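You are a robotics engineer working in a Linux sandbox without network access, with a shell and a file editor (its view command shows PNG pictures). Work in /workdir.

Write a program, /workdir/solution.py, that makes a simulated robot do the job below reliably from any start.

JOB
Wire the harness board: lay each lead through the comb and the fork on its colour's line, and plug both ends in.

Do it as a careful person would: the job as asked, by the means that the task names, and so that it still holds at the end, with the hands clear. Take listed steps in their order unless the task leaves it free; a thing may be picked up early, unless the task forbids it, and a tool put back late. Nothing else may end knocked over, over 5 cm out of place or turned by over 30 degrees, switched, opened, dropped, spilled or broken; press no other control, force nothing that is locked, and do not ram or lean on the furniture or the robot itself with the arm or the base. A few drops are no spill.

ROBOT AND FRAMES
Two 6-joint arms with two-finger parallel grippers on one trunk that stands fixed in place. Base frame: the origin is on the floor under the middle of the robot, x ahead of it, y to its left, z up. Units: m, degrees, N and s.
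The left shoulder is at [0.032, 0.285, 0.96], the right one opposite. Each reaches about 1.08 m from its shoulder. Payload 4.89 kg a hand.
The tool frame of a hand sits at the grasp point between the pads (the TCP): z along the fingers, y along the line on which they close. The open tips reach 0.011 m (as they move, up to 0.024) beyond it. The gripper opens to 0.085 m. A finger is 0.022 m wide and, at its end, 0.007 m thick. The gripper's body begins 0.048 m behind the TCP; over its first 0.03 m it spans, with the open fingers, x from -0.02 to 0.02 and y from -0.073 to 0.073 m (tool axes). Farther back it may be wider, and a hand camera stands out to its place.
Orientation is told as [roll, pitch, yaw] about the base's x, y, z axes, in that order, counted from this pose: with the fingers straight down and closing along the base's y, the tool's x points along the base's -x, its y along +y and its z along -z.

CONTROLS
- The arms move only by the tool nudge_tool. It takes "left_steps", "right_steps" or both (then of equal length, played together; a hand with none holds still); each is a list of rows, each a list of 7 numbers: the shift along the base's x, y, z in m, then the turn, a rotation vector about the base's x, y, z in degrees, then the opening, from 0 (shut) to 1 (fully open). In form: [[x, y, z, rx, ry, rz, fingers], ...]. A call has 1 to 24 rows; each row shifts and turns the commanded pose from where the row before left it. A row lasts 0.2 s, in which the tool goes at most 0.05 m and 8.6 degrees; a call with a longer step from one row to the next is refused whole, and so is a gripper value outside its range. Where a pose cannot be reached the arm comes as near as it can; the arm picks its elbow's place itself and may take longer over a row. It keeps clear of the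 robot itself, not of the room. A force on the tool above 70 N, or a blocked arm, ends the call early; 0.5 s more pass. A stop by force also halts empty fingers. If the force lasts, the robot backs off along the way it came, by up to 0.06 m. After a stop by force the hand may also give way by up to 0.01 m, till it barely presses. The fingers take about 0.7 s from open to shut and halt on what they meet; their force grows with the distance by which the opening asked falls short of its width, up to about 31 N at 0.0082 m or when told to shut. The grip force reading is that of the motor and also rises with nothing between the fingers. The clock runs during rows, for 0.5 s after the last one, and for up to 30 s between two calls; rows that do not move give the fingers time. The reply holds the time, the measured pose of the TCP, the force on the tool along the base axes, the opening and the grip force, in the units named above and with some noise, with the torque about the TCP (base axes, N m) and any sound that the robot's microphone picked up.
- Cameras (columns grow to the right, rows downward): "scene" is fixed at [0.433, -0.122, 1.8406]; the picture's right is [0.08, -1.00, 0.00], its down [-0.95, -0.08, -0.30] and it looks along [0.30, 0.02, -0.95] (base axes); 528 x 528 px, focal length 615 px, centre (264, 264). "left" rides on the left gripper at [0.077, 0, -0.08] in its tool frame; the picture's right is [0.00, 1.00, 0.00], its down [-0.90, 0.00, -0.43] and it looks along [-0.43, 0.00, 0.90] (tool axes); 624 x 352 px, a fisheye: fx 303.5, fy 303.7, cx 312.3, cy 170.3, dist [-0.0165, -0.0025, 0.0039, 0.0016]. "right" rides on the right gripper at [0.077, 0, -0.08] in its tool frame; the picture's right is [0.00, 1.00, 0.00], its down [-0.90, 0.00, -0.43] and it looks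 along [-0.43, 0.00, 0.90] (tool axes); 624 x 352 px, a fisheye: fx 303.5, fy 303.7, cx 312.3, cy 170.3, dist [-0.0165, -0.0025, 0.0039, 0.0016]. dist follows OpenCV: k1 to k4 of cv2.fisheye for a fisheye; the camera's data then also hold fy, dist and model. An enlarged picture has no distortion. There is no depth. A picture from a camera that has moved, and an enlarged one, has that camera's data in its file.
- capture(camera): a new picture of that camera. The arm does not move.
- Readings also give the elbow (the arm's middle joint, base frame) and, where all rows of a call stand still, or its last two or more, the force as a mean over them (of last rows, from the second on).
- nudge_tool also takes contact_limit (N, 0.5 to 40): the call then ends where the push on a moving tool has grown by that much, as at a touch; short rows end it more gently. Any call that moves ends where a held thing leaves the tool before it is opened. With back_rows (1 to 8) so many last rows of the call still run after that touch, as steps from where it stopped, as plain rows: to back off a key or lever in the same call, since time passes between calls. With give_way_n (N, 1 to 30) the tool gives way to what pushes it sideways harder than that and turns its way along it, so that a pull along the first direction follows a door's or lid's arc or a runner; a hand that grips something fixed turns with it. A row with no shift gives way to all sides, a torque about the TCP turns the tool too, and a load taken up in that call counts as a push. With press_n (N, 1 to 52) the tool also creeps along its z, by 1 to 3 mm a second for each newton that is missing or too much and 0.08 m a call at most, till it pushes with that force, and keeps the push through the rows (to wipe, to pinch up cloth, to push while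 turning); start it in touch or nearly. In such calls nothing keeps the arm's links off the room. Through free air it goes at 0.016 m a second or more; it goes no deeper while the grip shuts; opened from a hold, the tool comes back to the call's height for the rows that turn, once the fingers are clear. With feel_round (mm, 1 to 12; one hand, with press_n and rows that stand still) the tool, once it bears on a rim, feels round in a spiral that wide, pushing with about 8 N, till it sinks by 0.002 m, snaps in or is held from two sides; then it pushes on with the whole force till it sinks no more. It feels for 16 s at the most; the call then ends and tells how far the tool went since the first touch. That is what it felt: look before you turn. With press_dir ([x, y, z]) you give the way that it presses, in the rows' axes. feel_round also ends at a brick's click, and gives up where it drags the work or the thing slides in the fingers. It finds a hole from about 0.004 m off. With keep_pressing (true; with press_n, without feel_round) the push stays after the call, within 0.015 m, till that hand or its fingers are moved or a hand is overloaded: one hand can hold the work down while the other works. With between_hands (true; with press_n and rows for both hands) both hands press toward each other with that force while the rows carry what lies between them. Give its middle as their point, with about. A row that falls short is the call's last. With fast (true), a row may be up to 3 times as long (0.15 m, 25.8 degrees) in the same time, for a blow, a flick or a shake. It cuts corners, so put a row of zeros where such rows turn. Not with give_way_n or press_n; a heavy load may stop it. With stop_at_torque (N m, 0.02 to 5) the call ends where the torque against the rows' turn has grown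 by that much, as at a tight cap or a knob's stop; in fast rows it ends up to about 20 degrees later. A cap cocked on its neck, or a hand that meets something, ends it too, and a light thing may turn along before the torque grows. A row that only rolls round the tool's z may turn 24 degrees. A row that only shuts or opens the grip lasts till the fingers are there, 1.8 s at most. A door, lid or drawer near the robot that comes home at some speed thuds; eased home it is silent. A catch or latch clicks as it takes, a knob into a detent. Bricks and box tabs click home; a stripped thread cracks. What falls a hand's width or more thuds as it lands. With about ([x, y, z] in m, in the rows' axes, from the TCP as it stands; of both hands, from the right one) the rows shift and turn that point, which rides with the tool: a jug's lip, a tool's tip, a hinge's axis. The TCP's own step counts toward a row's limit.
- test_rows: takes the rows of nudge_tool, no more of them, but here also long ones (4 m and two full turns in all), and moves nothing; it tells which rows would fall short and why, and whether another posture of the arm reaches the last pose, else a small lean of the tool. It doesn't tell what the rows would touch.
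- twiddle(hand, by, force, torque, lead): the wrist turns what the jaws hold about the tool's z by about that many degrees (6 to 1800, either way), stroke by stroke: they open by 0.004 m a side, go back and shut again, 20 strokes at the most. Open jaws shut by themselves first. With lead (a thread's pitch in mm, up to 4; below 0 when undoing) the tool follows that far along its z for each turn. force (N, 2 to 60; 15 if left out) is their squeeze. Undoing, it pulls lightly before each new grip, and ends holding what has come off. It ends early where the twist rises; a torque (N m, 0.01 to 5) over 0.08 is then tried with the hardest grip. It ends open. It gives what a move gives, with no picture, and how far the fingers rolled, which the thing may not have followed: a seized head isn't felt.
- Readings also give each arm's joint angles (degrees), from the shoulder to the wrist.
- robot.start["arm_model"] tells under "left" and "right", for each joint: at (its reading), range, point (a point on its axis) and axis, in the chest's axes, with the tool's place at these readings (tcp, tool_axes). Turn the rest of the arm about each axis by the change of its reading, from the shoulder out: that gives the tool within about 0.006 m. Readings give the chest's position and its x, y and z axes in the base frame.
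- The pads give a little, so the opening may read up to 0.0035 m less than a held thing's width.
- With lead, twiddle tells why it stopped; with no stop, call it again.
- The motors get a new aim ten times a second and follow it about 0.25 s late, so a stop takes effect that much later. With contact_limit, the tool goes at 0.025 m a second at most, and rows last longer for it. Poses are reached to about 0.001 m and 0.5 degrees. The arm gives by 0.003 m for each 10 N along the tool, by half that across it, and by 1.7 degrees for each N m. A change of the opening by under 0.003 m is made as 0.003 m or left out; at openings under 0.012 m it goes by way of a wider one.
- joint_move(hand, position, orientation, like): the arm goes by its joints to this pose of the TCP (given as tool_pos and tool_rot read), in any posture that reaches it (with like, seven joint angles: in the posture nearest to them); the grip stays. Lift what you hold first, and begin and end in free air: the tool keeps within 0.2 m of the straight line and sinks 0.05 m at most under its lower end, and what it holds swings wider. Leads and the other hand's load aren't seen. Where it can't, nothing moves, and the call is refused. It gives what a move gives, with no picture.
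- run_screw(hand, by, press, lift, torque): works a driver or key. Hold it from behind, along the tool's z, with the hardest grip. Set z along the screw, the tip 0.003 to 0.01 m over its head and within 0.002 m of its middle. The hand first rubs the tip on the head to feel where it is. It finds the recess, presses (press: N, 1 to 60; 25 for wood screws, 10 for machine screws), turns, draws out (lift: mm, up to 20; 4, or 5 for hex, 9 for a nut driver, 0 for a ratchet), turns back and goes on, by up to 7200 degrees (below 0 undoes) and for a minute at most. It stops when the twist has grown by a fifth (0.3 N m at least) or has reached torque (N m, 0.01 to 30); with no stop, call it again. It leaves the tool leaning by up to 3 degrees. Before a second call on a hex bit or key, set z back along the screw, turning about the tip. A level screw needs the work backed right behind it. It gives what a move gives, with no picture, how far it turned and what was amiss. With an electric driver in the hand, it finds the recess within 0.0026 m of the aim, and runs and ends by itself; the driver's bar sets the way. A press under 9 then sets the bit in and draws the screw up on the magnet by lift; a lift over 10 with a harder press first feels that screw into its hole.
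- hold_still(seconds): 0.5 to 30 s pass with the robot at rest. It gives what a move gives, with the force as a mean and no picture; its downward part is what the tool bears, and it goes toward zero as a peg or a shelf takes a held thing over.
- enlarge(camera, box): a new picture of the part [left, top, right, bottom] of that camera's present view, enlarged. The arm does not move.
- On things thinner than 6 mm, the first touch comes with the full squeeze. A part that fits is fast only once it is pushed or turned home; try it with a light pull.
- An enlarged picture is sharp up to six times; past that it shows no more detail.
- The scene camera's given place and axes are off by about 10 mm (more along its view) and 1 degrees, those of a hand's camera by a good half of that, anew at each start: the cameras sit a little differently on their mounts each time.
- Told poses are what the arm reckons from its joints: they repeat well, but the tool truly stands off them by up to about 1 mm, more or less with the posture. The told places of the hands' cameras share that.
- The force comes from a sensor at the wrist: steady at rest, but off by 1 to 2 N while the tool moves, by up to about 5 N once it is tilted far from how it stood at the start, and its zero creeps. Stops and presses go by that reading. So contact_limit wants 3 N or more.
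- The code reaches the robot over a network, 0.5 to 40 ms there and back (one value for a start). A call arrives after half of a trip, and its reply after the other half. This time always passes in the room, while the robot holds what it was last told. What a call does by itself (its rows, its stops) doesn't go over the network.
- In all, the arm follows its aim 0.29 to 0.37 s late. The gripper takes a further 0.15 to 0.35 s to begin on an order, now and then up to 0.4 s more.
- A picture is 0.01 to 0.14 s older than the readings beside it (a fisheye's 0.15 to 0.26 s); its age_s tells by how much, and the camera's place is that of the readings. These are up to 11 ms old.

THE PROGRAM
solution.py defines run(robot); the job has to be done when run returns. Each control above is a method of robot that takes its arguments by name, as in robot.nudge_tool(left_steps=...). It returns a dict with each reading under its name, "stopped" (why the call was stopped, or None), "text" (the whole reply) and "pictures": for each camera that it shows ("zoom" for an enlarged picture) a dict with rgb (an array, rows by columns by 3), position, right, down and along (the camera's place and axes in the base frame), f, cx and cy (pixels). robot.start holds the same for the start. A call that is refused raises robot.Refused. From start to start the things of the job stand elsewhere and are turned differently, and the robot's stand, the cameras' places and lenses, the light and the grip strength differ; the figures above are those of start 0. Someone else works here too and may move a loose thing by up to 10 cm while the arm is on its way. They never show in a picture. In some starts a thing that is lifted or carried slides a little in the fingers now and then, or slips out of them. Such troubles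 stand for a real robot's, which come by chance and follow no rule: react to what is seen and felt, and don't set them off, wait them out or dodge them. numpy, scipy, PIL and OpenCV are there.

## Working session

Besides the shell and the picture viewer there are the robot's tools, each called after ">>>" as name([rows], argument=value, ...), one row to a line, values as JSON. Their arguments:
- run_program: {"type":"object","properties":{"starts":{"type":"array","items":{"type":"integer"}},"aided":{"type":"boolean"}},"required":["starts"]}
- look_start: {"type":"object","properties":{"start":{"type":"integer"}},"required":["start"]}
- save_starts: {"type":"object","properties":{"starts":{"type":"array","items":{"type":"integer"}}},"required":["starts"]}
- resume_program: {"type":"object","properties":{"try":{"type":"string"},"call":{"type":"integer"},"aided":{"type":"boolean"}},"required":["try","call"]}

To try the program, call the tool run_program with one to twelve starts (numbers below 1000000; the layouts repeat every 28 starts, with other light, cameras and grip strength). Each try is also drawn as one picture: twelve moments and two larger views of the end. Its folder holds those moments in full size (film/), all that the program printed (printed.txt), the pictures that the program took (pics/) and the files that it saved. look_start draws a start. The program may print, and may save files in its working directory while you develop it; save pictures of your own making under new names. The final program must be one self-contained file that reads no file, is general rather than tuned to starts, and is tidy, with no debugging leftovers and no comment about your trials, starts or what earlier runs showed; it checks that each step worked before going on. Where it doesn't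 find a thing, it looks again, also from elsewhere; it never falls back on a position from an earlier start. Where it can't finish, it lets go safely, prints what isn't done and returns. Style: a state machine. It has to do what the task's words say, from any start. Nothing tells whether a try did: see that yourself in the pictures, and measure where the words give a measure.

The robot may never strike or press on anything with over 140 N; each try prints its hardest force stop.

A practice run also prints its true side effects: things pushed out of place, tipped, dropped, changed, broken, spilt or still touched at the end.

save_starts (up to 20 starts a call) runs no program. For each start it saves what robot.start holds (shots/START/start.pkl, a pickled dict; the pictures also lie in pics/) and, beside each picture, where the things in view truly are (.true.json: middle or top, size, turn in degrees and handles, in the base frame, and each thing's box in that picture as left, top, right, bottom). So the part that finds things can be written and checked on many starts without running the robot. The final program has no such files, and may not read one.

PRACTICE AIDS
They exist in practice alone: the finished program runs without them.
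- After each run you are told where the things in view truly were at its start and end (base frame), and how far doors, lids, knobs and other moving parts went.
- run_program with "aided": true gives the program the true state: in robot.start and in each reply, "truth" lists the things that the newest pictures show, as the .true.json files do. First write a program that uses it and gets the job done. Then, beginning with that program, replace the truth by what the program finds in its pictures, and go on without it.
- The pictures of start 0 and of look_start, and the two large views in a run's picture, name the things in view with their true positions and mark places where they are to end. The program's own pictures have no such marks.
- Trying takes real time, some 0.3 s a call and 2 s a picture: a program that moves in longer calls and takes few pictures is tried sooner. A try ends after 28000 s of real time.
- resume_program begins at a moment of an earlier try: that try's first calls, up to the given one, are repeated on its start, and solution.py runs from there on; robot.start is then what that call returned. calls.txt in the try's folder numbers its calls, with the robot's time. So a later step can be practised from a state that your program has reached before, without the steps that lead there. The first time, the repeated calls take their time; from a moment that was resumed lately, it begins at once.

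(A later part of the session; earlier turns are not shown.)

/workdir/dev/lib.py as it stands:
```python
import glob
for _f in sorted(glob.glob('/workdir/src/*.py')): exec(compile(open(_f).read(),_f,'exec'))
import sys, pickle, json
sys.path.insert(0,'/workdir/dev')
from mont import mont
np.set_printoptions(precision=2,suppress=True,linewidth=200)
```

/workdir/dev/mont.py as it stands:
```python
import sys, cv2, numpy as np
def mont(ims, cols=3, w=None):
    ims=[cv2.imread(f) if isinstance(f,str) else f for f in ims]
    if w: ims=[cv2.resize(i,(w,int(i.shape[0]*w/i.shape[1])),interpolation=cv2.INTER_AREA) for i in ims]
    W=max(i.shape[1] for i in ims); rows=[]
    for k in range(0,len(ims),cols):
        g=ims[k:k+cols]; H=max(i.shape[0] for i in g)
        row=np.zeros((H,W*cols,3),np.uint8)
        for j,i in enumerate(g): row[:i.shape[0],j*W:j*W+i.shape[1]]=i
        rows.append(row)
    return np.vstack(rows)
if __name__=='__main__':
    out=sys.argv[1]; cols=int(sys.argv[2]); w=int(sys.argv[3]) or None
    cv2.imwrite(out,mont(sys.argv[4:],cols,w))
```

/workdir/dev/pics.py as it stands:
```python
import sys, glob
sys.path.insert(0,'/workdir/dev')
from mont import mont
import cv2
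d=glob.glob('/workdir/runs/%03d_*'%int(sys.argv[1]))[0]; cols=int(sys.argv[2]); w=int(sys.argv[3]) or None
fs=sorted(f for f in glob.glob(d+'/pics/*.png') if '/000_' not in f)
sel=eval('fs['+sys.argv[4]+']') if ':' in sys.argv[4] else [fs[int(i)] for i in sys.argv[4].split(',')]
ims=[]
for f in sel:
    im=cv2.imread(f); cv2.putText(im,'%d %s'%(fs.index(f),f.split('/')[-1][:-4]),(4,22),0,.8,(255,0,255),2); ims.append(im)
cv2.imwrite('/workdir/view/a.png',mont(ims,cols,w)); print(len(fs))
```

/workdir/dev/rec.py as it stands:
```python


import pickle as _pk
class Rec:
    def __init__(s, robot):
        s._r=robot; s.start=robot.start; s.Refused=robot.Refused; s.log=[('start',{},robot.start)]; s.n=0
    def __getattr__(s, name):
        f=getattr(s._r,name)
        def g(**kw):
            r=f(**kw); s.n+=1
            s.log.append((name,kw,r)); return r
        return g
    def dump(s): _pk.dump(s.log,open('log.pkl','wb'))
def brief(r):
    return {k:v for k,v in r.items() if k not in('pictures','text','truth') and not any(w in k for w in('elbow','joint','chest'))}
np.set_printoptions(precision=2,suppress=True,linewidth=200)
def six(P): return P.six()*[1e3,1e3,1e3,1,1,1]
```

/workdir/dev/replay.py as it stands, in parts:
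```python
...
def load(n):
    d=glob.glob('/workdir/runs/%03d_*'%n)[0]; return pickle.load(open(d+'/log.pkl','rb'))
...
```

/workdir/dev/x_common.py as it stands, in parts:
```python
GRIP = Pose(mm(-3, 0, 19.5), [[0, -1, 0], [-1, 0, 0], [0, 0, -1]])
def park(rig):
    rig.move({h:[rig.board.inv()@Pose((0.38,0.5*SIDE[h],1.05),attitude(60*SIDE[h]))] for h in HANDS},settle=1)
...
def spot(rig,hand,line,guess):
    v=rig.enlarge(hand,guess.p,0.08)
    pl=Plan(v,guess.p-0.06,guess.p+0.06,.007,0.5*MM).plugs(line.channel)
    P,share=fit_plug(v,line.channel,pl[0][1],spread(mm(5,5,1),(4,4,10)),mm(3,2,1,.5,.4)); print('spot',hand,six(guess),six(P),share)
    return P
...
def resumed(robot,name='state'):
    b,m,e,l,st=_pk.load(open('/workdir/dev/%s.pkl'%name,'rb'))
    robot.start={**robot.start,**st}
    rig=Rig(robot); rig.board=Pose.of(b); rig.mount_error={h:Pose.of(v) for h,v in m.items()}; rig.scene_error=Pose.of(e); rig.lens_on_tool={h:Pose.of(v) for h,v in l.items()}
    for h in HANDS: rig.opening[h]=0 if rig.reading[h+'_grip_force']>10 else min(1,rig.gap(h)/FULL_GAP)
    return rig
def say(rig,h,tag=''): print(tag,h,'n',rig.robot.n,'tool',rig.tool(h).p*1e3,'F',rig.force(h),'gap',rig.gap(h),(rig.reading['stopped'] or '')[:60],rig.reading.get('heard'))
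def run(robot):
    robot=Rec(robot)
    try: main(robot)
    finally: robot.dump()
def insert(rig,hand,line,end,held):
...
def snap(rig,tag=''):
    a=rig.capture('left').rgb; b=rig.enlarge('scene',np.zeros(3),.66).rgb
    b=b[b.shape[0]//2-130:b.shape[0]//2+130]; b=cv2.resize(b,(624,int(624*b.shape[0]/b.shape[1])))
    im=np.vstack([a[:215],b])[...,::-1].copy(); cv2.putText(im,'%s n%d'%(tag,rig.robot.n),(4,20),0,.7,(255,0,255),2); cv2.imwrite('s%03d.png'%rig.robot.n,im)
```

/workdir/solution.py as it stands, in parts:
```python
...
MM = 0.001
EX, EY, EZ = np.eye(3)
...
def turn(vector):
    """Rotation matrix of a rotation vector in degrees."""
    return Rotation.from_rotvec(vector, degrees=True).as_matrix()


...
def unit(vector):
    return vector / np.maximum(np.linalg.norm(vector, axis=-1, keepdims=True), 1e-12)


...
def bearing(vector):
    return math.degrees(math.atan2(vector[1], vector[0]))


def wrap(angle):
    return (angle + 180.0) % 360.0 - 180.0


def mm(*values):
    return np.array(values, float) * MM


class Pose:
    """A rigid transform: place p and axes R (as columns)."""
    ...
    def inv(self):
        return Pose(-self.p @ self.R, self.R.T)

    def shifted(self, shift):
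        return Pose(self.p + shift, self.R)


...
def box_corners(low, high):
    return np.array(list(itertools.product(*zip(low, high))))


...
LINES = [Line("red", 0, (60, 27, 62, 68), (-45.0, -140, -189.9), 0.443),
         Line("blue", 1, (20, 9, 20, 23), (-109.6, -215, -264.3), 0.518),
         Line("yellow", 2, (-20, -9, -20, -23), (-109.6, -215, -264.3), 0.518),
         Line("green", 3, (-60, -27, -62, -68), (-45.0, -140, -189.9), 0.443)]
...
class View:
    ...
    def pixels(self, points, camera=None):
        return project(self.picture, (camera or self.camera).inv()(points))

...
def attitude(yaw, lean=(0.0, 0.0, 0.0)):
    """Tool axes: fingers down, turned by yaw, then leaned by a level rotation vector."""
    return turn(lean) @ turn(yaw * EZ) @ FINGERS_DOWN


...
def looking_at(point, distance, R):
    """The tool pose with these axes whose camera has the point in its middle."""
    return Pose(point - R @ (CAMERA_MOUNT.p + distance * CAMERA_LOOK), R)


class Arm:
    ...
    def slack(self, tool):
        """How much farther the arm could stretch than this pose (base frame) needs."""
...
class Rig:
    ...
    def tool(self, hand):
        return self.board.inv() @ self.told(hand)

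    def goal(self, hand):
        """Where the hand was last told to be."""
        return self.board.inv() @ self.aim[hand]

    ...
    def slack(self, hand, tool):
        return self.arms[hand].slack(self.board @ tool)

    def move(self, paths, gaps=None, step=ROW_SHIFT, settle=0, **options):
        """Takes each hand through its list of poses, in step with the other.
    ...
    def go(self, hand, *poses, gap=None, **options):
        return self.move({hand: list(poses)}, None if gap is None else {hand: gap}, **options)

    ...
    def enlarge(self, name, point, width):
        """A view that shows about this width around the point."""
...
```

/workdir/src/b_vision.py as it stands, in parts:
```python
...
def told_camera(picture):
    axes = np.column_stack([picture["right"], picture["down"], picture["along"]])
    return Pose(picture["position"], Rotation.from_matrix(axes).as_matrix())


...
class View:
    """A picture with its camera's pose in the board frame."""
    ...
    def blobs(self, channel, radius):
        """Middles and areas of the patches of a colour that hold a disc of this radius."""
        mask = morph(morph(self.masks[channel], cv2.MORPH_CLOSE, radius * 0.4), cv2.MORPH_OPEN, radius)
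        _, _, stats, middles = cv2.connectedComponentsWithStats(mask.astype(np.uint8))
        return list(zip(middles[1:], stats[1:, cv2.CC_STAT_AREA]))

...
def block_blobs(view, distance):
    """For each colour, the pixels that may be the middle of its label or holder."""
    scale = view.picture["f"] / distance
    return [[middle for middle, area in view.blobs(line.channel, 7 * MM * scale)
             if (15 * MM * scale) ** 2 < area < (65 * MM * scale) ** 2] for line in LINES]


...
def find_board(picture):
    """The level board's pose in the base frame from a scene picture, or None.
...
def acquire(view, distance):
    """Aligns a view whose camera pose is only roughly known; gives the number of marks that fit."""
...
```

>>> run_program(starts=[2,3,5,9,13,15])

```text
start 2: the program ran to its end; ended at 19 s after 21 calls; force stops 0; side effects: none; picture: runs/009_start2/film.png
truly, at the start (base frame, m): sensor lead middle [0.943, -0.05, 0.743]; lead plug middle [0.943, 0.194, 0.747], turned 0.0 degrees; lead plug middle [0.943, -0.295, 0.747], turned 180.0 degrees; sensor lead middle [1.0, 0.061, 0.743]; lead plug middle [1.02, 0.342, 0.747], turned -4.0 degrees; lead plug middle [0.98, -0.22, 0.747], turned 176.0 degrees; sensor lead middle [0.919, 0.011, 0.744]; lead plug middle [0.976, 0.284, 0.747], turned -3.0 degrees; lead plug middle [0.886, -0.263, 0.747], turned -179.0 degrees; sensor lead middle [0.671, -0.118, 0.743]; lead plug middle [0.669, 0.127, 0.747], turned 0.0 degrees; lead plug middle [0.672, -0.362, 0.747], turned -180.0 degrees
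truly, at the end (base frame, m): sensor lead middle [0.943, -0.05, 0.743]; lead plug middle [0.943, 0.194, 0.747], turned 0.0 degrees; lead plug middle [0.943, -0.295, 0.747], turned 180.0 degrees; sensor lead middle [1.0, 0.061, 0.743]; lead plug middle [1.02, 0.342, 0.747], turned -4.0 degrees; lead plug middle [0.98, -0.22, 0.747], turned 176.0 degrees; sensor lead middle [0.919, 0.011, 0.744]; lead plug middle [0.976, 0.284, 0.747], turned -3.0 degrees; lead plug middle [0.886, -0.263, 0.747], turned -179.0 degrees; sensor lead middle [0.671, -0.118, 0.743]; lead plug middle [0.669, 0.127, 0.747], turned 0.0 degrees; lead plug middle [0.672, -0.362, 0.747], turned -180.0 degrees
scene [778.42 -15.85 745.69   0.     0.     0.41] 423
left 304 [ 4.51 28.97 20.6   0.01  0.39 -0.64]
right 214 [ -1.41 -32.47 -14.63   0.25   0.21  -0.85]
[781.11 -49.99 748.66   0.     0.    -0.35] [array([-0.95,  0.44,  3.07, -0.08,  0.01,  0.01]), array([ 1.48,  0.26, -2.21,  0.18,  0.25, -0.1 ])] 0.040486213108561715
left 236 [-0.34  1.68 -0.3   0.11  0.09 -0.01]
right 131 [-2.01 -0.01  0.48 -0.12  0.32  0.04]
[779.89 -51.14 750.42   0.     0.     0.08] [array([-0.13,  2.75,  1.19, -0.02,  0.06, -0.41]), array([ 0.7 , -0.89, -3.92,  0.13,  0.19, -0.55])] 0.9330993463279915
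left 226 [ 0.95  2.05  1.53  0.13 -0.03  0.06]
right 93 [-4.39 -1.81  1.5  -0.27  0.25  0.06]
[777.26 -49.36 752.16   0.     0.     0.07] [array([-1.37,  5.5 , -0.89, -0.01,  0.11, -0.38]), array([ 3.07, -3.63, -4.93,  0.04,  0.1 , -0.56])] 2.3147852913306832
left 292 [ 0.2  -0.67 -0.59  0.19 -0.06 -0.01]
right 169 [ 0.81  0.49  0.19 -0.2  -0.05 -0.02]
[777.42 -49.65 752.03   0.     0.     0.08] [array([-1.11,  5.37, -0.79,  0.  ,  0.15, -0.39]), array([ 2.76, -3.5 , -4.82,  0.06,  0.05, -0.57])] 2.520540884597906

start 3: the program ran to its end; ended at 20 s after 21 calls; force stops 0; side effects: none; picture: runs/009_start3/film.png
truly, at the start (base frame, m): sensor lead middle [1.022, 0.003, 0.745]; lead plug middle [1.082, 0.236, 0.747], turned -10.0 degrees; lead plug middle [0.979, -0.231, 0.747], turned -176.0 degrees; sensor lead middle [1.013, -0.065, 0.743]; lead plug middle [1.008, 0.214, 0.747], turned -7.0 degrees; lead plug middle [1.016, -0.342, 0.747], turned 162.0 degrees; sensor lead middle [0.963, -0.082, 0.743]; lead plug middle [0.953, 0.2, 0.747], turned 2.0 degrees; lead plug middle [0.973, -0.364, 0.747], turned -178.0 degrees; sensor lead middle [0.719, -0.122, 0.743]; lead plug middle [0.724, 0.123, 0.747], turned -1.0 degrees; lead plug middle [0.713, -0.366, 0.747], turned 179.0 degrees
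truly, at the end (base frame, m): sensor lead middle [1.022, 0.003, 0.745]; lead plug middle [1.082, 0.236, 0.747], turned -10.0 degrees; lead plug middle [0.979, -0.231, 0.747], turned -176.0 degrees; sensor lead middle [1.013, -0.065, 0.743]; lead plug middle [1.008, 0.214, 0.747], turned -7.0 degrees; lead plug middle [1.016, -0.342, 0.747], turned 162.0 degrees; sensor lead middle [0.963, -0.082, 0.743]; lead plug middle [0.953, 0.2, 0.747], turned 2.0 degrees; lead plug middle [0.973, -0.364, 0.747], turned -178.0 degrees; sensor lead middle [0.719, -0.122, 0.743]; lead plug middle [0.724, 0.123, 0.747], turned -1.0 degrees; lead plug middle [0.713, -0.366, 0.747], turned 179.0 degrees
scene [821.59 -34.59 748.69   0.     0.     0.55] 402
left 319 [ 5.14 17.73  7.56  0.58  0.31 -0.82]
right 174 [ -0.02 -15.74  -4.78   0.31   0.51  -0.33]
[824.06 -51.76 749.38   0.     0.    -0.12] [array([-2.13,  1.65, -1.52,  0.07,  0.57, -0.2 ]), array([-0.91,  1.47,  1.74, -0.32,  0.3 ,  0.15])] 0.09307522153824153
left 238 [-0.23  0.55  0.43  0.    0.07 -0.04]
right 133 [-0.59  1.65 -0.24 -0.01  0.09  0.03]
[824.98 -50.88 751.64   0.     0.     0.03] [array([-2.76,  1.05, -3.78,  0.09,  0.57, -0.37]), array([-0.24,  2.51, -0.64, -0.33,  0.3 ,  0.  ])] 0.5907956040488533
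left 227 [-3.15 -0.77 -1.83 -0.01 -0.11 -0.06]
right 100 [ 0.96 -3.34 -1.94 -0.01 -0.02 -0.12]
[827.49 -49.62 752.07   0.     0.     0.08] [array([-3.83, -1.36, -4.49,  0.13,  0.57, -0.42]), array([ 1.11,  5.09, -0.58, -0.31,  0.3 , -0.07])] 1.0578825737921072
left 282 [-0.36 -1.02 -0.63 -0.03 -0.14 -0.07]
right 160 [ 0.08  0.83  0.43  0.16 -0.05 -0.01]
[827.6  -50.03 751.99   0.     0.     0.05] [array([-3.48, -1.64, -4.38,  0.17,  0.56, -0.39]), array([ 0.74,  5.  , -0.55, -0.29,  0.34, -0.04])] 1.5109753434798359

start 5: the program ran to its end; ended at 20 s after 21 calls; force stops 0; side effects: none; picture: runs/009_start5/film.png
truly, at the start (base frame, m): sensor lead middle [0.943, -0.073, 0.743]; lead plug middle [0.942, 0.171, 0.747], turned 0.0 degrees; lead plug middle [0.944, -0.318, 0.747], turned -180.0 degrees; sensor lead middle [1.002, -0.056, 0.745]; lead plug middle [0.98, 0.225, 0.747], turned 5.0 degrees; lead plug middle [1.028, -0.335, 0.748], turned 178.0 degrees; sensor lead middle [0.898, 0.051, 0.743]; lead plug middle [0.878, 0.333, 0.747], turned 4.0 degrees; lead plug middle [0.918, -0.23, 0.747], turned -176.0 degrees; sensor lead middle [0.652, 0.053, 0.743]; lead plug middle [0.653, 0.298, 0.747], turned 0.0 degrees; lead plug middle [0.651, -0.191, 0.747], turned 180.0 degrees
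truly, at the end (base frame, m): sensor lead middle [0.943, -0.073, 0.743]; lead plug middle [0.942, 0.171, 0.747], turned 0.0 degrees; lead plug middle [0.944, -0.318, 0.747], turned -180.0 degrees; sensor lead middle [1.002, -0.056, 0.745]; lead plug middle [0.98, 0.225, 0.747], turned 5.0 degrees; lead plug middle [1.028, -0.335, 0.748], turned 178.0 degrees; sensor lead middle [0.898, 0.051, 0.743]; lead plug middle [0.878, 0.333, 0.747], turned 4.0 degrees; lead plug middle [0.918, -0.23, 0.747], turned -176.0 degrees; sensor lead middle [0.652, 0.053, 0.743]; lead plug middle [0.653, 0.298, 0.747], turned 0.0 degrees; lead plug middle [0.651, -0.191, 0.747], turned 180.0 degrees
scene [765.6  -50.57 735.49  -0.     0.     0.45] 201
left 332 [20.85 -8.31 17.88  0.13  0.03 -0.43]
right 162 [-10.88  -9.13  15.14   0.24   0.03  -0.79]
[781.02 -51.55 751.72  -0.     0.    -0.12] [array([0.68, 4.75, 3.37, 0.16, 0.12, 0.17]), array([ 0.74,  3.66,  1.36,  0.31,  0.23, -0.15])] 0.05036322091117016
left 236 [-0.6  -0.98  0.84  0.01  0.06  0.04]
right 131 [-0.16 -0.43 -0.24 -0.03  0.06 -0.01]
[781.53 -50.34 750.43  -0.     0.     0.01] [array([-0.47,  4.27,  4.89,  0.15,  0.13,  0.05]), array([ 1.81,  4.46,  2.84,  0.32,  0.22, -0.29])] 0.5864277880854936
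left 216 [ 1.28  1.88  2.01 -0.07  0.03  0.02]
right 98 [-1.74  0.39  1.2  -0.14  0.11  0.01]
[779.65 -49.8  750.37  -0.     0.     0.05] [array([-1.08,  6.26,  4.92,  0.14,  0.1 ,  0.02]), array([ 2.4 ,  2.74,  3.04,  0.28,  0.18, -0.33])] 1.1296957135586303
left 287 [1.09 1.29 0.44 0.03 0.04 0.01]
right 165 [-0.4   2.16  0.93 -0.1  -0.05 -0.01]
[779.16 -50.01 750.55  -0.     0.     0.05] [array([-1.15,  6.61,  4.68,  0.13,  0.11,  0.01]), array([ 1.92,  2.38,  2.77,  0.29,  0.15, -0.34])] 3.5770693364182122

start 9: the program ran to its end; ended at 19 s after 21 calls; force stops 0; side effects: none; picture: runs/009_start9/film.png
truly, at the start (base frame, m): sensor lead middle [0.993, -0.05, 0.743]; lead plug middle [0.993, 0.194, 0.747], turned 0.0 degrees; lead plug middle [0.993, -0.294, 0.747], turned 180.0 degrees; sensor lead middle [1.064, -0.123, 0.743]; lead plug middle [1.083, 0.158, 0.747], turned -4.0 degrees; lead plug middle [1.043, -0.405, 0.747], turned 176.0 degrees; sensor lead middle [0.957, -0.102, 0.743]; lead plug middle [0.939, 0.18, 0.747], turned 3.0 degrees; lead plug middle [0.974, -0.383, 0.747], turned -177.0 degrees; sensor lead middle [0.678, -0.066, 0.743]; lead plug middle [0.675, 0.179, 0.747], turned 1.0 degrees; lead plug middle [0.68, -0.31, 0.747], turned -179.0 degrees
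truly, at the end (base frame, m): sensor lead middle [0.993, -0.05, 0.743]; lead plug middle [0.993, 0.194, 0.747], turned 0.0 degrees; lead plug middle [0.993, -0.294, 0.747], turned 180.0 degrees; sensor lead middle [1.064, -0.123, 0.743]; lead plug middle [1.083, 0.158, 0.747], turned -4.0 degrees; lead plug middle [1.043, -0.405, 0.747], turned 176.0 degrees; sensor lead middle [0.957, -0.102, 0.743]; lead plug middle [0.939, 0.18, 0.747], turned 3.0 degrees; lead plug middle [0.974, -0.383, 0.747], turned -177.0 degrees; sensor lead middle [0.678, -0.066, 0.743]; lead plug middle [0.675, 0.179, 0.747], turned 1.0 degrees; lead plug middle [0.68, -0.31, 0.747], turned -179.0 degrees
scene [835.96 -44.96 746.04   0.     0.    -0.98] 313
left 322 [-15.31   6.47   9.67   0.32  -0.08   1.22]
right 164 [  9.23 -10.07   3.41   0.1   -0.06   0.36]
[824.04 -53.43 751.91   0.     0.    -0.25] [array([-1.5 , -2.43,  0.11, -0.45,  0.32,  0.41]), array([-0.88, -1.6 ,  1.55, -0.1 ,  0.1 , -0.36])] 0.07304334547141336
left 236 [-0.74 -0.64  1.1   0.11  0.22  0.03]
right 131 [-0.74  0.14 -1.33 -0.04  0.2   0.03]
[823.21 -50.88 751.38   0.     0.     0.09] [array([-4.02, -1.02,  0.65, -0.47,  0.38,  0.06]), array([ 1.63, -1.89,  2.02, -0.12,  0.08, -0.71])] 0.7092143876877403
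left 213 [-4.43 -2.39 -3.26 -0.1  -0.08 -0.02]
right 99 [ 2.48 -5.34 -3.98 -0.07  0.17 -0.04]
[827.61 -49.59 752.59   0.     0.     0.13] [array([-4.99, -5.22, -0.72, -0.44,  0.34,  0.03]), array([ 3.39,  2.55,  1.3 , -0.16,  0.06, -0.78])] 1.3222452041050086
left 274 [ 0.33 -0.62 -0.47 -0.1  -0.06 -0.05]
right 164 [0.4  0.67 0.64 0.04 0.03 0.02]
[827.62 -49.92 752.58   0.     0.     0.13] [array([-4.69, -5.28, -0.71, -0.43,  0.32,  0.02]), array([ 3.05,  2.52,  1.34, -0.17,  0.07, -0.79])] 1.7321912218152993

start 13: the program ran to its end; ended at 19 s after 21 calls; force stops 0; side effects: none; picture: runs/009_start13/film.png
truly, at the start (base frame, m): sensor lead middle [0.943, 0.0, 0.743]; lead plug middle [0.943, 0.245, 0.747], turned 0.0 degrees; lead plug middle [0.943, -0.244, 0.747], turned 180.0 degrees; sensor lead middle [0.904, 0.129, 0.744]; lead plug middle [0.86, 0.402, 0.747], turned 16.0 degrees; lead plug middle [1.003, -0.118, 0.747], turned -136.0 degrees; sensor lead middle [0.888, -0.02, 0.743]; lead plug middle [0.883, 0.262, 0.749], turned -1.0 degrees; lead plug middle [0.899, -0.302, 0.747], turned -178.0 degrees; sensor lead middle [0.67, 0.019, 0.743]; lead plug middle [0.666, 0.264, 0.747], turned 1.0 degrees; lead plug middle [0.674, -0.225, 0.747], turned -179.0 degrees
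truly, at the end (base frame, m): sensor lead middle [0.943, 0.0, 0.743]; lead plug middle [0.943, 0.245, 0.747], turned 0.0 degrees; lead plug middle [0.943, -0.244, 0.747], turned 180.0 degrees; sensor lead middle [0.904, 0.129, 0.744]; lead plug middle [0.86, 0.402, 0.747], turned 16.0 degrees; lead plug middle [1.003, -0.118, 0.747], turned -136.0 degrees; sensor lead middle [0.888, -0.02, 0.743]; lead plug middle [0.883, 0.262, 0.749], turned -1.0 degrees; lead plug middle [0.899, -0.302, 0.747], turned -178.0 degrees; sensor lead middle [0.67, 0.019, 0.743]; lead plug middle [0.666, 0.264, 0.747], turned 1.0 degrees; lead plug middle [0.674, -0.225, 0.747], turned -179.0 degrees
scene [755.38 -16.69 766.31  -0.     0.     0.6 ] 418
left 348 [ 24.01 -17.48 -15.3    0.64   0.73  -0.83]
right 138 [-22.46  27.1    2.36   0.31   0.42  -0.99]
[778.08   6.19 759.32  -0.     0.    -0.4 ] [array([-0.73,  0.09,  0.64, -0.3 ,  0.63, -0.06]), array([-2.34, -1.53, -2.6 ,  0.04,  0.31, -0.07])] 0.10272520808013616
left 242 [-1.41 -2.67 -3.88  0.05  0.13 -0.  ]
right 137 [-1.07 -5.01  2.06 -0.12  0.23  0.1 ]
[777.01  -0.08 751.26  -0.     0.    -0.01] [array([ 5.39,  1.42,  8.5 , -0.27,  0.65, -0.46]), array([-8.38, -1.97,  5.52,  0.01,  0.25, -0.44])] 0.963053787454678
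left 211 [-1.68 -0.13 -2.1  -0.02  0.01  0.  ]
right 100 [ 1.49 -2.81 -1.83 -0.1   0.11 -0.03]
[779.12   0.68 751.59  -0.     0.     0.05] [array([ 4.67, -0.38,  7.73, -0.27,  0.65, -0.52]), array([-7.46,  0.37,  5.51, -0.02,  0.22, -0.52])] 1.5931510023885946
left 285 [ 0.95  0.78 -0.04  0.08  0.01  0.01]
right 159 [-0.46  1.74  0.37  0.05  0.01  0.03]
[778.71   0.46 751.74  -0.     0.     0.06] [array([ 4.73, -0.09,  7.46, -0.27,  0.67, -0.52]), array([-7.81,  0.03,  5.19, -0.03,  0.23, -0.52])] 2.4203758416442347

start 15: the program crashed; ended at 2 s after 2 calls; force stops 0; side effects: none; picture: runs/009_start15/film.png
truly, at the start (base frame, m): sensor lead middle [0.945, 0.039, 0.743]; lead plug middle [0.944, 0.284, 0.747], turned 0.0 degrees; lead plug middle [0.946, -0.205, 0.747], turned -180.0 degrees; sensor lead middle [0.978, 0.01, 0.743]; lead plug middle [0.992, 0.291, 0.747], turned -3.0 degrees; lead plug middle [0.963, -0.272, 0.747], turned 177.0 degrees; sensor lead middle [0.898, -0.096, 0.743]; lead plug middle [0.916, 0.186, 0.747], turned -8.0 degrees; lead plug middle [0.871, -0.376, 0.747], turned 168.0 degrees; sensor lead middle [0.655, 0.105, 0.743]; lead plug middle [0.638, 0.349, 0.747], turned 4.0 degrees; lead plug middle [0.671, -0.139, 0.747], turned -176.0 degrees
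truly, at the end (base frame, m): sensor lead middle [0.945, 0.039, 0.743]; lead plug middle [0.944, 0.284, 0.747], turned 0.0 degrees; lead plug middle [0.946, -0.205, 0.747], turned -180.0 degrees; sensor lead middle [0.978, 0.01, 0.743]; lead plug middle [0.992, 0.291, 0.747], turned -3.0 degrees; lead plug middle [0.963, -0.272, 0.747], turned 177.0 degrees; sensor lead middle [0.898, -0.096, 0.743]; lead plug middle [0.916, 0.186, 0.747], turned -8.0 degrees; lead plug middle [0.871, -0.376, 0.747], turned 168.0 degrees; sensor lead middle [0.655, 0.105, 0.743]; lead plug middle [0.638, 0.349, 0.747], turned 4.0 degrees; lead plug middle [0.671, -0.139, 0.747], turned -176.0 degrees
Traceback (most recent call last):
  File "solution.py", line 820, in run
    try: main(robot)
         ~~~~^^^^^^^
  File "solution.py", line 841, in main
    rig=Rig(robot); sv=calibrate(rig)
                       ~~~~~~~~~^^^^^
  File "solution.py", line 788, in calibrate
    sv=View(pic,rig.board.inv()@told_camera(pic)); print('scene',six(rig.board),acquire(sv,1.15))
                ^^^^^^^^^^^^^
AttributeError: 'NoneType' object has no attribute 'inv'
```

```bash
cd /workdir; python3 - <<'E'
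import sys; sys.path.insert(0,'dev')
from lib import *
log=pickle.load(open('runs/009_start15/log.pkl','rb')); p=log[2][2]['pictures']['scene']
v=View(p,told_camera(p)); print([[np.round(m) for m in b] for b in block_blobs(v,1.15)])
ims=[p['rgb'][...,::-1], (v.masks[:4].any(axis=0)[...,None]*p['rgb'])[...,::-1]]
for s in (13,3):
    log=pickle.load(open('runs/009_start%d/log.pkl'%s,'rb'))
    ims+=[log[i][2]['pictures']['zoom']['rgb'][...,::-1] for i in (-6,-5,-4)]
print([i.shape for i in ims])
cv2.imwrite('view/a.png',mont([np.ascontiguousarray(i) for i in ims[2:]+ims[:2]],3,528))
E
```

```text
[[array([452.,  62.]), array([194., 120.]), array([406., 251.]), array([380., 293.])], [array([280.,   8.]), array([471.,  88.]), array([204., 100.]), array([441., 263.]), array([403., 337.])], [array([154.,   2.]), array([277.,  22.]), array([463., 103.]), array([226., 157.]), array([137., 189.]), array([466., 336.]), array([390., 358.])], [array([274.,  36.]), array([430., 106.]), array([ 72., 225.]), array([296., 354.]), array([340., 356.])]]
[(528, 528, 3), (528, 528, 3), (528, 528, 3), (528, 528, 3), (528, 528, 3), (528, 528, 3), (528, 528, 3), (528, 528, 3)]
```

View /workdir/view/a.png

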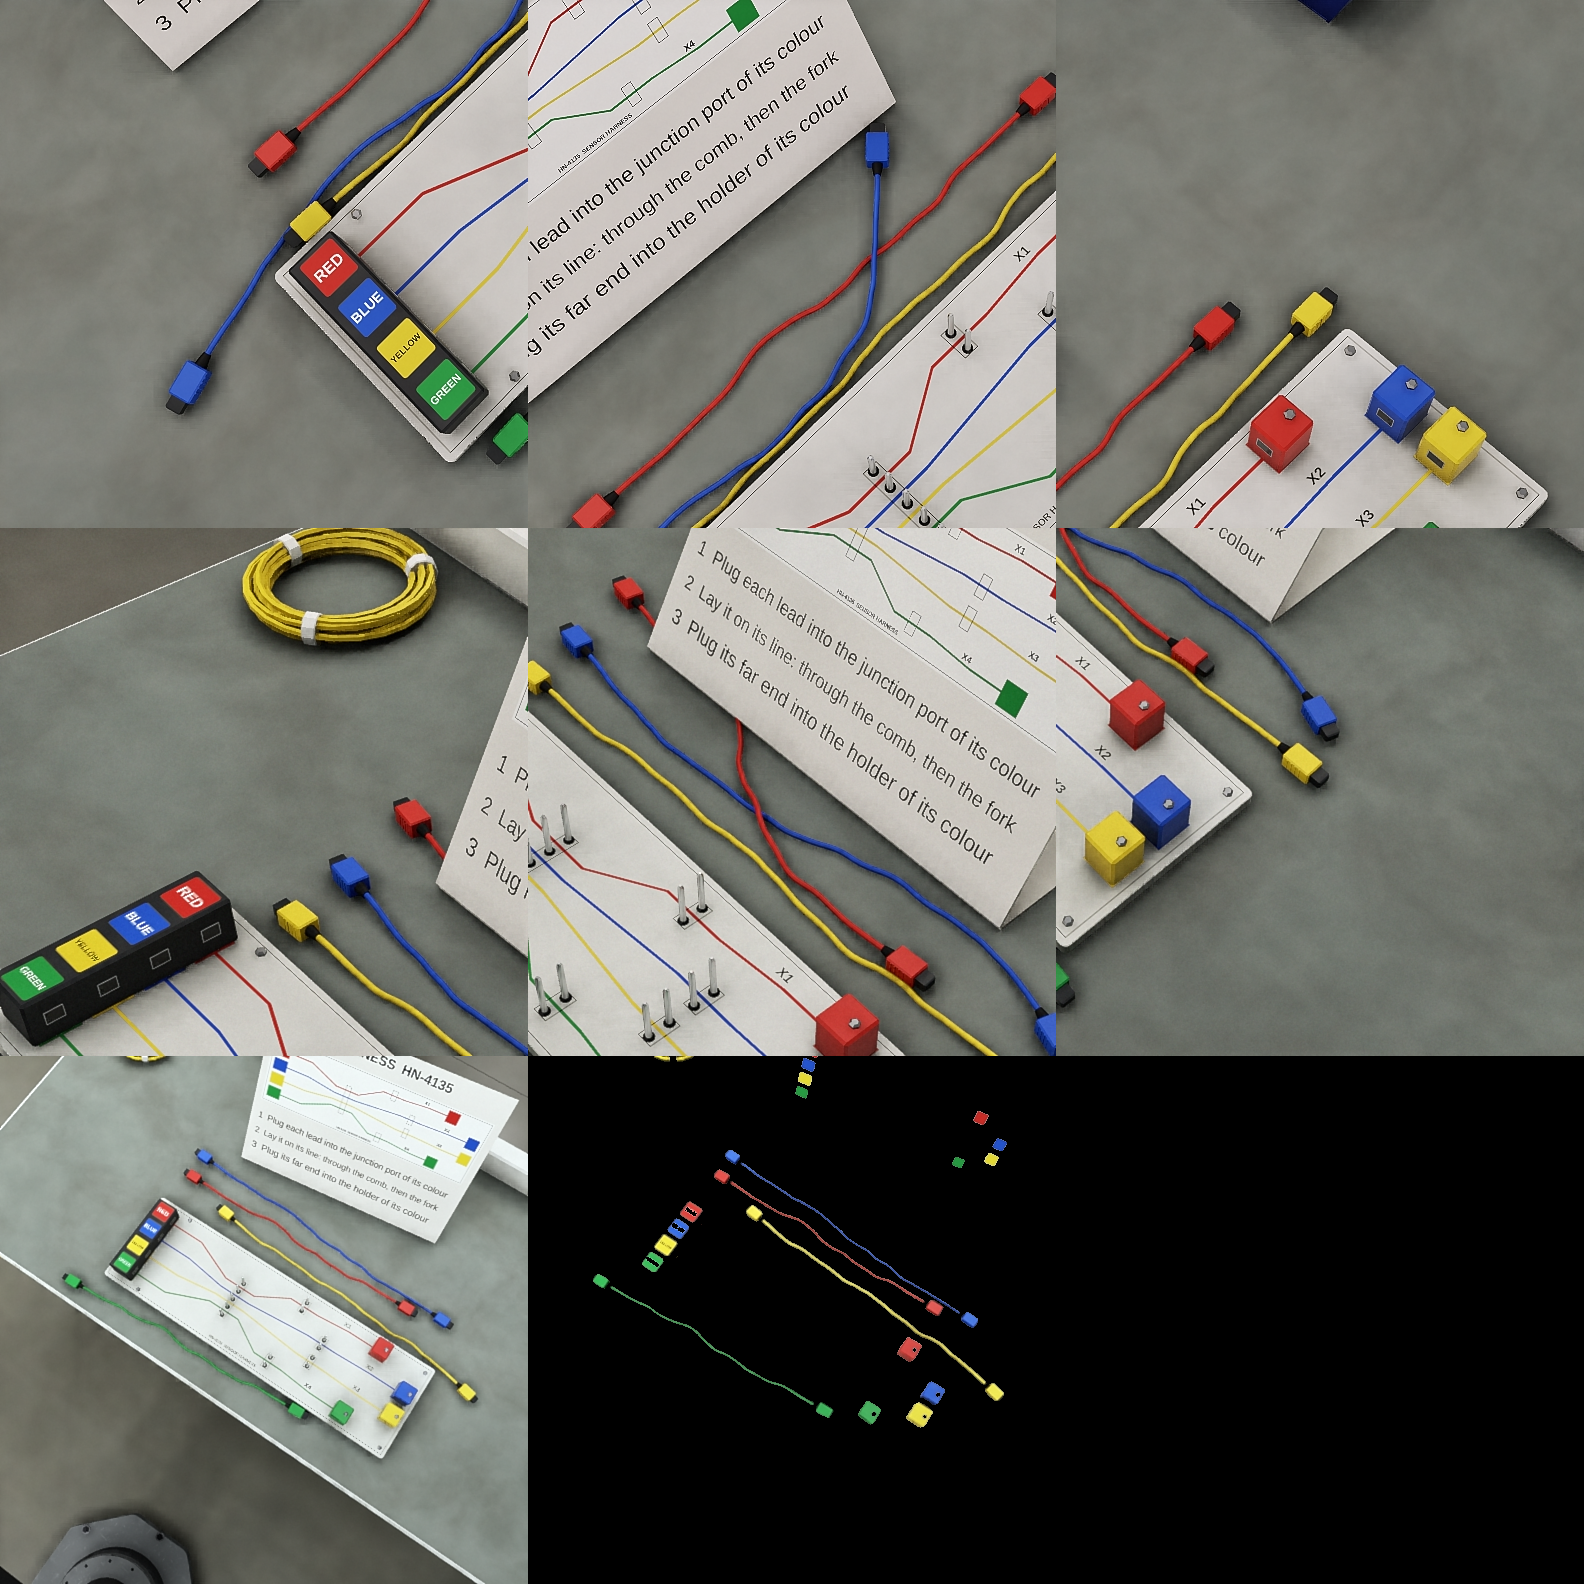

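```bash
cd /workdir; sed -i 's/cv2.MORPH_CLOSE, radius \* 0.4)/cv2.MORPH_CLOSE, radius * 0.8)/' src/b_vision.py
python3 - <<'E'
import sys; sys.path.insert(0,'dev')
from lib import *
for i in range(30):
    p=pickle.load(open(f'shots/{i}/start.pkl','rb'))['pictures']['scene']; b=find_board(p)
    print(i,None if b is None else (np.round(b.p*1e3).tolist(),acquire(View(p,b.inv()@told_camera(p)),1.15)),end='; ')
E
cp runs/009_start13/state.pkl dev/state13.pkl; cp runs/009_start3/state.pkl dev/state3.pkl
python3 - <<'E'
c=open('/workdir/dev/x_common.py').read()
c=c.replace("def run(robot):\n    robot=Rec(robot)","_out=open('out.txt','w'); _print=print\ndef print(*a): _print(*a,file=_out,flush=True)\ndef run(robot):\n    robot=Rec(robot)")
open('/workdir/dev/x_common.py','w').write(c)
E
cat > dev/x5.py <<'E'
TIP=box_corners(mm(-11,-7,24),mm(11,7,24))
def pressing(rig,hand,point,yaw):
    d=unit((point-rig.board.inv()(rig.arms[hand].shoulder))*(1,1,0))
    for a in range(0,56,2):
        R=attitude(yaw,np.cross(d,EZ)*a); t=TIP@R.T; w=np.exp(-(t[:,2]-t[:,2].min())/.001); c=w@t/w.sum(); c[2]=t[:,2].min()
        T=Pose(point-c,R)
        if rig.slack(hand,T.shifted(.05*EZ))>.012: return T,a
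def drag(rig,hand,line,guess,shift):
    yaw=bearing(guess.R[:,1]); yaw=float(np.clip(wrap(yaw),-110,110))
    T,a=pressing(rig,hand,guess.p+.007*EZ,yaw); print('lean',a)
    rig.go(hand,T.shifted(.15*EZ),T.shifted(.05*EZ),gap=0,settle=2)
    P=spot(rig,hand,line,guess)
    T,a=pressing(rig,hand,P.p+.007*EZ-unit(shift)*.002,yaw)
    rig.go(hand,T.shifted(.006*EZ)); rig.go(hand,T.shifted(-.008*EZ),step=.002,contact_limit=3); say(rig,hand,'touch'); print((rig.tool(hand).p-T.p)*1e3)
    rig.enlarge(hand,P.p,.1)
    rig.go(hand,rig.goal(hand).shifted(shift),step=.008,press_n=6,press_dir=[0,0,-1]); say(rig,hand,'dragged'); print(rig.reading['text'][-200:])
    rig.enlarge(hand,P.p+shift,.1)
    rig.go(hand,rig.goal(hand).shifted(.05*EZ),settle=2)
    spot(rig,hand,line,P.shifted(shift)); rig.go(hand,rig.goal(hand).shifted(.1*EZ))
def main(robot):
    rig=resumed(robot,'state13')
    def G(x,y,yaw): return Pose(rig.board.inv()(np.array([x,y,.747])),turn(yaw*EZ))
    drag(rig,'right',LINES[3],G(.674,-.225,-179),mm(-25,0,0))
    drag(rig,'left',LINES[2],G(.883,.262,-1),mm(30,0,0))
    drag(rig,'right',LINES[1],G(1.003,-.118,-136),mm(-70,-30,0))
    park(rig); rig.enlarge('scene',mm(100,0,0),.8)
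E
cat src/*.py dev/rec.py dev/x_common.py dev/x5.py > solution.py
```

```text
0 ([780.0, -64.0, 758.0], 408); 1 ([782.0, -53.0, 744.0], 334); 2 ([779.0, -16.0, 746.0], 425); 3 None; 4 ([802.0, 16.0, 730.0], 359); 5 ([766.0, -50.0, 734.0], 193); 6 ([823.0, 10.0, 759.0], 370); 7 ([836.0, -62.0, 728.0], 414); 8 ([765.0, -52.0, 748.0], 399); 9 ([832.0, -46.0, 746.0], 312); 10 ([862.0, -49.0, 918.0], 113); 11 ([778.0, -1.0, 742.0], 374); 12 ([774.0, -64.0, 758.0], 238); 13 ([755.0, -17.0, 767.0], 394); 14 ([780.0, -21.0, 764.0], 251); 15 ([796.0, -3.0, 742.0], 272); 16 ([788.0, 5.0, 777.0], 329); 17 ([786.0, 13.0, 744.0], 400); 18 ([763.0, -103.0, 748.0], 277); 19 ([783.0, -50.0, 757.0], 443); 20 ([771.0, 101.0, 752.0], 358); 21 ([779.0, 10.0, 753.0], 305); 22 ([740.0, -9.0, 765.0], 521); 23 ([779.0, -15.0, 759.0], 364); 24 ([815.0, -29.0, 754.0], 269); 25 ([827.0, -22.0, 752.0], 393); 26 ([776.0, 112.0, 750.0], 322); 27 ([786.0, 6.0, 761.0], 311); 28 ([789.0, -57.0, 747.0], 258); 29 ([789.0, -53.0, 759.0], 383); 
```

>>> resume_program(try="009_start13", call=15)

```text
start 13: the program crashed; ended at 51 s after 29 calls; force stops 0; side effects: none; picture: runs/010_start13/film.png
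truly, at the start (base frame, m): sensor lead middle [0.943, 0.0, 0.743]; lead plug middle [0.943, 0.245, 0.747], turned 0.0 degrees; lead plug middle [0.943, -0.244, 0.747], turned 180.0 degrees; sensor lead middle [0.904, 0.129, 0.744]; lead plug middle [0.86, 0.402, 0.747], turned 16.0 degrees; lead plug middle [1.003, -0.118, 0.747], turned -136.0 degrees; sensor lead middle [0.888, -0.02, 0.743]; lead plug middle [0.883, 0.262, 0.749], turned -1.0 degrees; lead plug middle [0.899, -0.302, 0.747], turned -178.0 degrees; sensor lead middle [0.67, 0.019, 0.743]; lead plug middle [0.666, 0.264, 0.747], turned 1.0 degrees; lead plug middle [0.674, -0.225, 0.747], turned -179.0 degrees
truly, at the end (base frame, m): sensor lead middle [0.941, -0.004, 0.743]; lead plug middle [0.943, 0.241, 0.747], turned 0.0 degrees; lead plug middle [0.942, -0.248, 0.747], turned -174.0 degrees; sensor lead middle [0.906, 0.128, 0.744]; lead plug middle [0.86, 0.403, 0.747], turned 18.0 degrees; lead plug middle [0.994, -0.128, 0.747], turned -139.0 degrees; sensor lead middle [0.888, -0.02, 0.743]; lead plug middle [0.882, 0.262, 0.747], turned -1.0 degrees; lead plug middle [0.899, -0.302, 0.747], turned -178.0 degrees; sensor lead middle [0.669, 0.019, 0.743]; lead plug middle [0.666, 0.264, 0.747], turned 1.0 degrees; lead plug middle [0.665, -0.225, 0.747], turned 177.0 degrees; wiring chart middle [1.132, 0.043, 0.873], turned -93.0 degrees; wire coil middle [1.17, 0.57, 0.753], turned -25.0 degrees
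Traceback (most recent call last):
  File "solution.py", line 822, in run
    try: main(robot)
         ~~~~^^^^^^^
  File "solution.py", line 866, in main
    drag(rig,'right',LINES[1],G(1.003,-.118,-136),mm(-70,-30,0))
    ~~~~^^^^^^^^^^^^^^^^^^^^^^^^^^^^^^^^^^^^^^^^^^^^^^^^^^^^^^^^
  File "solution.py", line 860, in drag
    spot(rig,hand,line,P.shifted(shift)); rig.go(hand,rig.goal(hand).shifted(.1*EZ))
    ~~~~^^^^^^^^^^^^^^^^^^^^^^^^^^^^^^^^
  File "solution.py", line 805, in spot
    P,share=fit_plug(v,line.channel,pl[0][1],spread(mm(5,5,1),(4,4,10)),mm(3,2,1,.5,.4)); print('spot',hand,six(guess),six(P),share)
                                    ~~^^^
IndexError: list index out of range
```

```bash
cd /workdir; cat runs/010_start13/out.txt | grep -v '^$' | grep -v chest | cut -c1-200; python3 dev/pics.py 10 4 400 ':'
```

```text
lean 0
spot right [-104.94 -225.35   -4.74   -0.     -0.   -179.  ] [-103.94 -224.9    -4.42    0.5     1.61 -179.3 ] 0.895397489539749
touch right n 4 tool [-102.54 -225.06   25.96] F [-0.1 -0.1  0.4] gap 0.0 stopped in row 5 (right hand): the force on the tool changed None
[-0.6  -0.16 -0.62]
dragged right n 6 tool [-126.84 -224.93   27.56] F [-0.1  0.8  8.1] gap 0.0  None
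 -0.3883, 1.309]
right joints allow a turn about the tool's z of: [80.0, -270.0]
spot right [-128.94 -224.9    -4.42    0.5     1.61 -179.3 ] [-113.21 -225.07   -4.94    1.25   -0.78  177.07] 0.975103734439834
lean 0
spot left [104.55 261.43  -4.74   0.     0.    -1.  ] [105.24 261.78  -2.48   1.51 -11.51  -1.07] 1.0
touch left n 14 tool [103.15 261.13  26.66] F [-0.2 -0.2  1.2] gap 0.0 stopped in row 7 (left hand): the force on the tool changed  None
[-0.09 -0.65 -1.86]
dragged left n 16 tool [132.75 261.2   23.06] F [-0.4 -0.4  0.2] gap 0.0  None
t_elbow: [0.2229, -0.396, 1.3519]
left joints allow a turn about the tool's z of: [260.0, -80.0]
spot left [135.24 261.78  -2.48   1.51 -11.51  -1.07] [104.29 261.49  -4.87  -0.33  -0.34  -1.37] 1.0
lean 22
spot right [ 224.17 -118.69   -4.74   -0.     -0.   -136.  ] [ 225.21 -118.75   -4.61   -1.72    2.22 -135.25] 0.992
touch right n 24 tool [ 229.46 -123.59   27.66] F [0.8 0.3 0.7] gap 0.0 stopped in row 6 (right hand): the force on the tool changed None
[-0.47  0.08 -1.16]
dragged right n 26 tool [ 159.93 -153.32   16.46] F [2.6 1.4 3.8] gap 0.0  None
0.4379, -0.3631, 1.1469]
right joints allow a turn about the tool's z of: [120.0, -230.0]
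12
```

View /workdir/view/a.png

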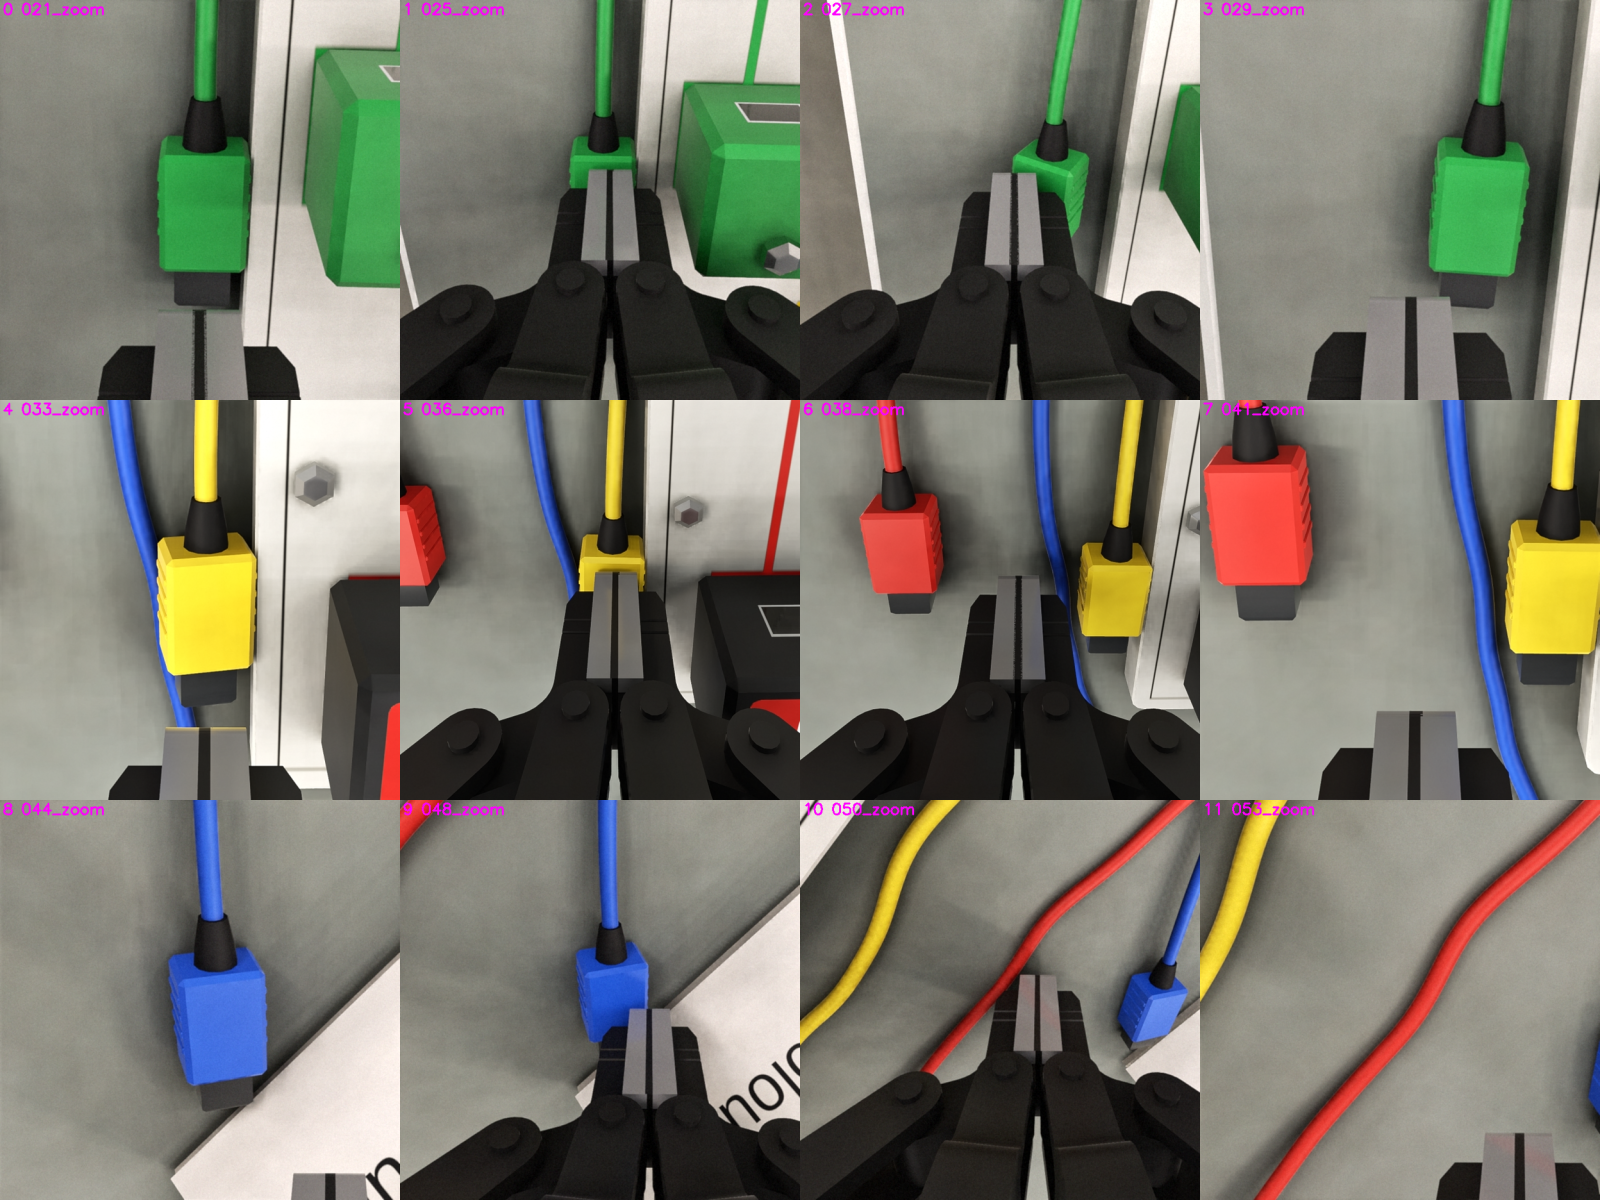

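```bash
cd /workdir; cat > dev/x5.py <<'E'
TIP=box_corners(mm(-11,-7,24),mm(11,7,24))
def edge_pose(R,point):
    t=TIP@R.T; w=np.exp(-(t[:,2]-t[:,2].min())/.001); c=w@t/w.sum(); c[2]=t[:,2].min(); return Pose(point-c,R)
def shove(rig,hand,line,guess,side,dist,yaw,alpha,behind,depth):
    m=guess.R[:,0]*side; R=attitude(yaw,np.cross(m,EZ)*alpha)
    def at(P): return edge_pose(R,P.p+.007*EZ-m*(.009+behind))
    T=at(guess); print('slack',rig.slack(hand,T),rig.slack(hand,T.shifted(.05*EZ)))
    rig.go(hand,T.shifted(.15*EZ),T.shifted(.06*EZ),gap=0,settle=2)
    P=spot(rig,hand,line,guess); T=at(P)
    rig.go(hand,T.shifted(.005*EZ)); s=rig.go(hand,T.shifted(-depth*EZ),step=.002,contact_limit=3); say(rig,hand,'touch'); print((rig.tool(hand).p-T.p)*1e3)
    if s: rig.go(hand,rig.goal(hand).shifted(-.0008*EZ))
    rig.go(hand,rig.goal(hand).shifted(m*dist),step=.008,settle=2); say(rig,hand,'dragged')
    rig.enlarge(hand,P.p+m*dist,.1)
    rig.go(hand,rig.goal(hand).shifted(.06*EZ),settle=2)
    try: spot(rig,hand,line,P.shifted(m*dist))
    except IndexError: print('lost')
    rig.go(hand,rig.goal(hand).shifted(.1*EZ))
def main(robot):
    rig=resumed(robot,'state13')
    def G(x,y,yaw): return Pose(rig.board.inv()(np.array([x,y,.747])),turn(yaw*EZ))
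    shove(rig,'right',LINES[3],G(.674,-.225,-179),1,.02,0,10,.003,.004)
    shove(rig,'left',LINES[2],G(.883,.262,-1),1,.025,0,12,.003,.005)
    shove(rig,'right',LINES[1],G(1.003,-.118,-136),1,.05,-46,-28,.003,.005)
    P=G(.666,.264,1); T=P@GRIP.inv()
    park(rig)
    at=mm(-150,-150,150)
    rig.move({'right':[Pose(at,attitude(0))],'left':[looking_at(at+mm(0,0,20),.30,attitude(90,(-95,0,0))@turn(0*EZ))]},{'left':.085,'right':0},settle=2); say(rig,'left')
    out=[]
    for yaw,g in((0,0),(-90,0),(-90,.028)):
        rig.go('right',Pose(at,attitude(yaw)),gap=g,settle=5); v=rig.enlarge('left',at+mm(0,0,25),.16)
        im=v.rgb[...,::-1].copy(); T=rig.tool('right'); ax=EX if yaw==0 else EY
        for h in range(0,111,10):
            for w in range(-60,61,10): cv2.circle(im,tuple(int(q) for q in v.pixels(T(ax*w*MM+EZ*(24-h)*MM))),2,(0,0,255) if w else (0,255,0),-1)
        cv2.imwrite('s%03d.png'%robot.n,im)
E
cat src/*.py dev/rec.py dev/x_common.py dev/x5.py > solution.py
```

```text
(no output)
```

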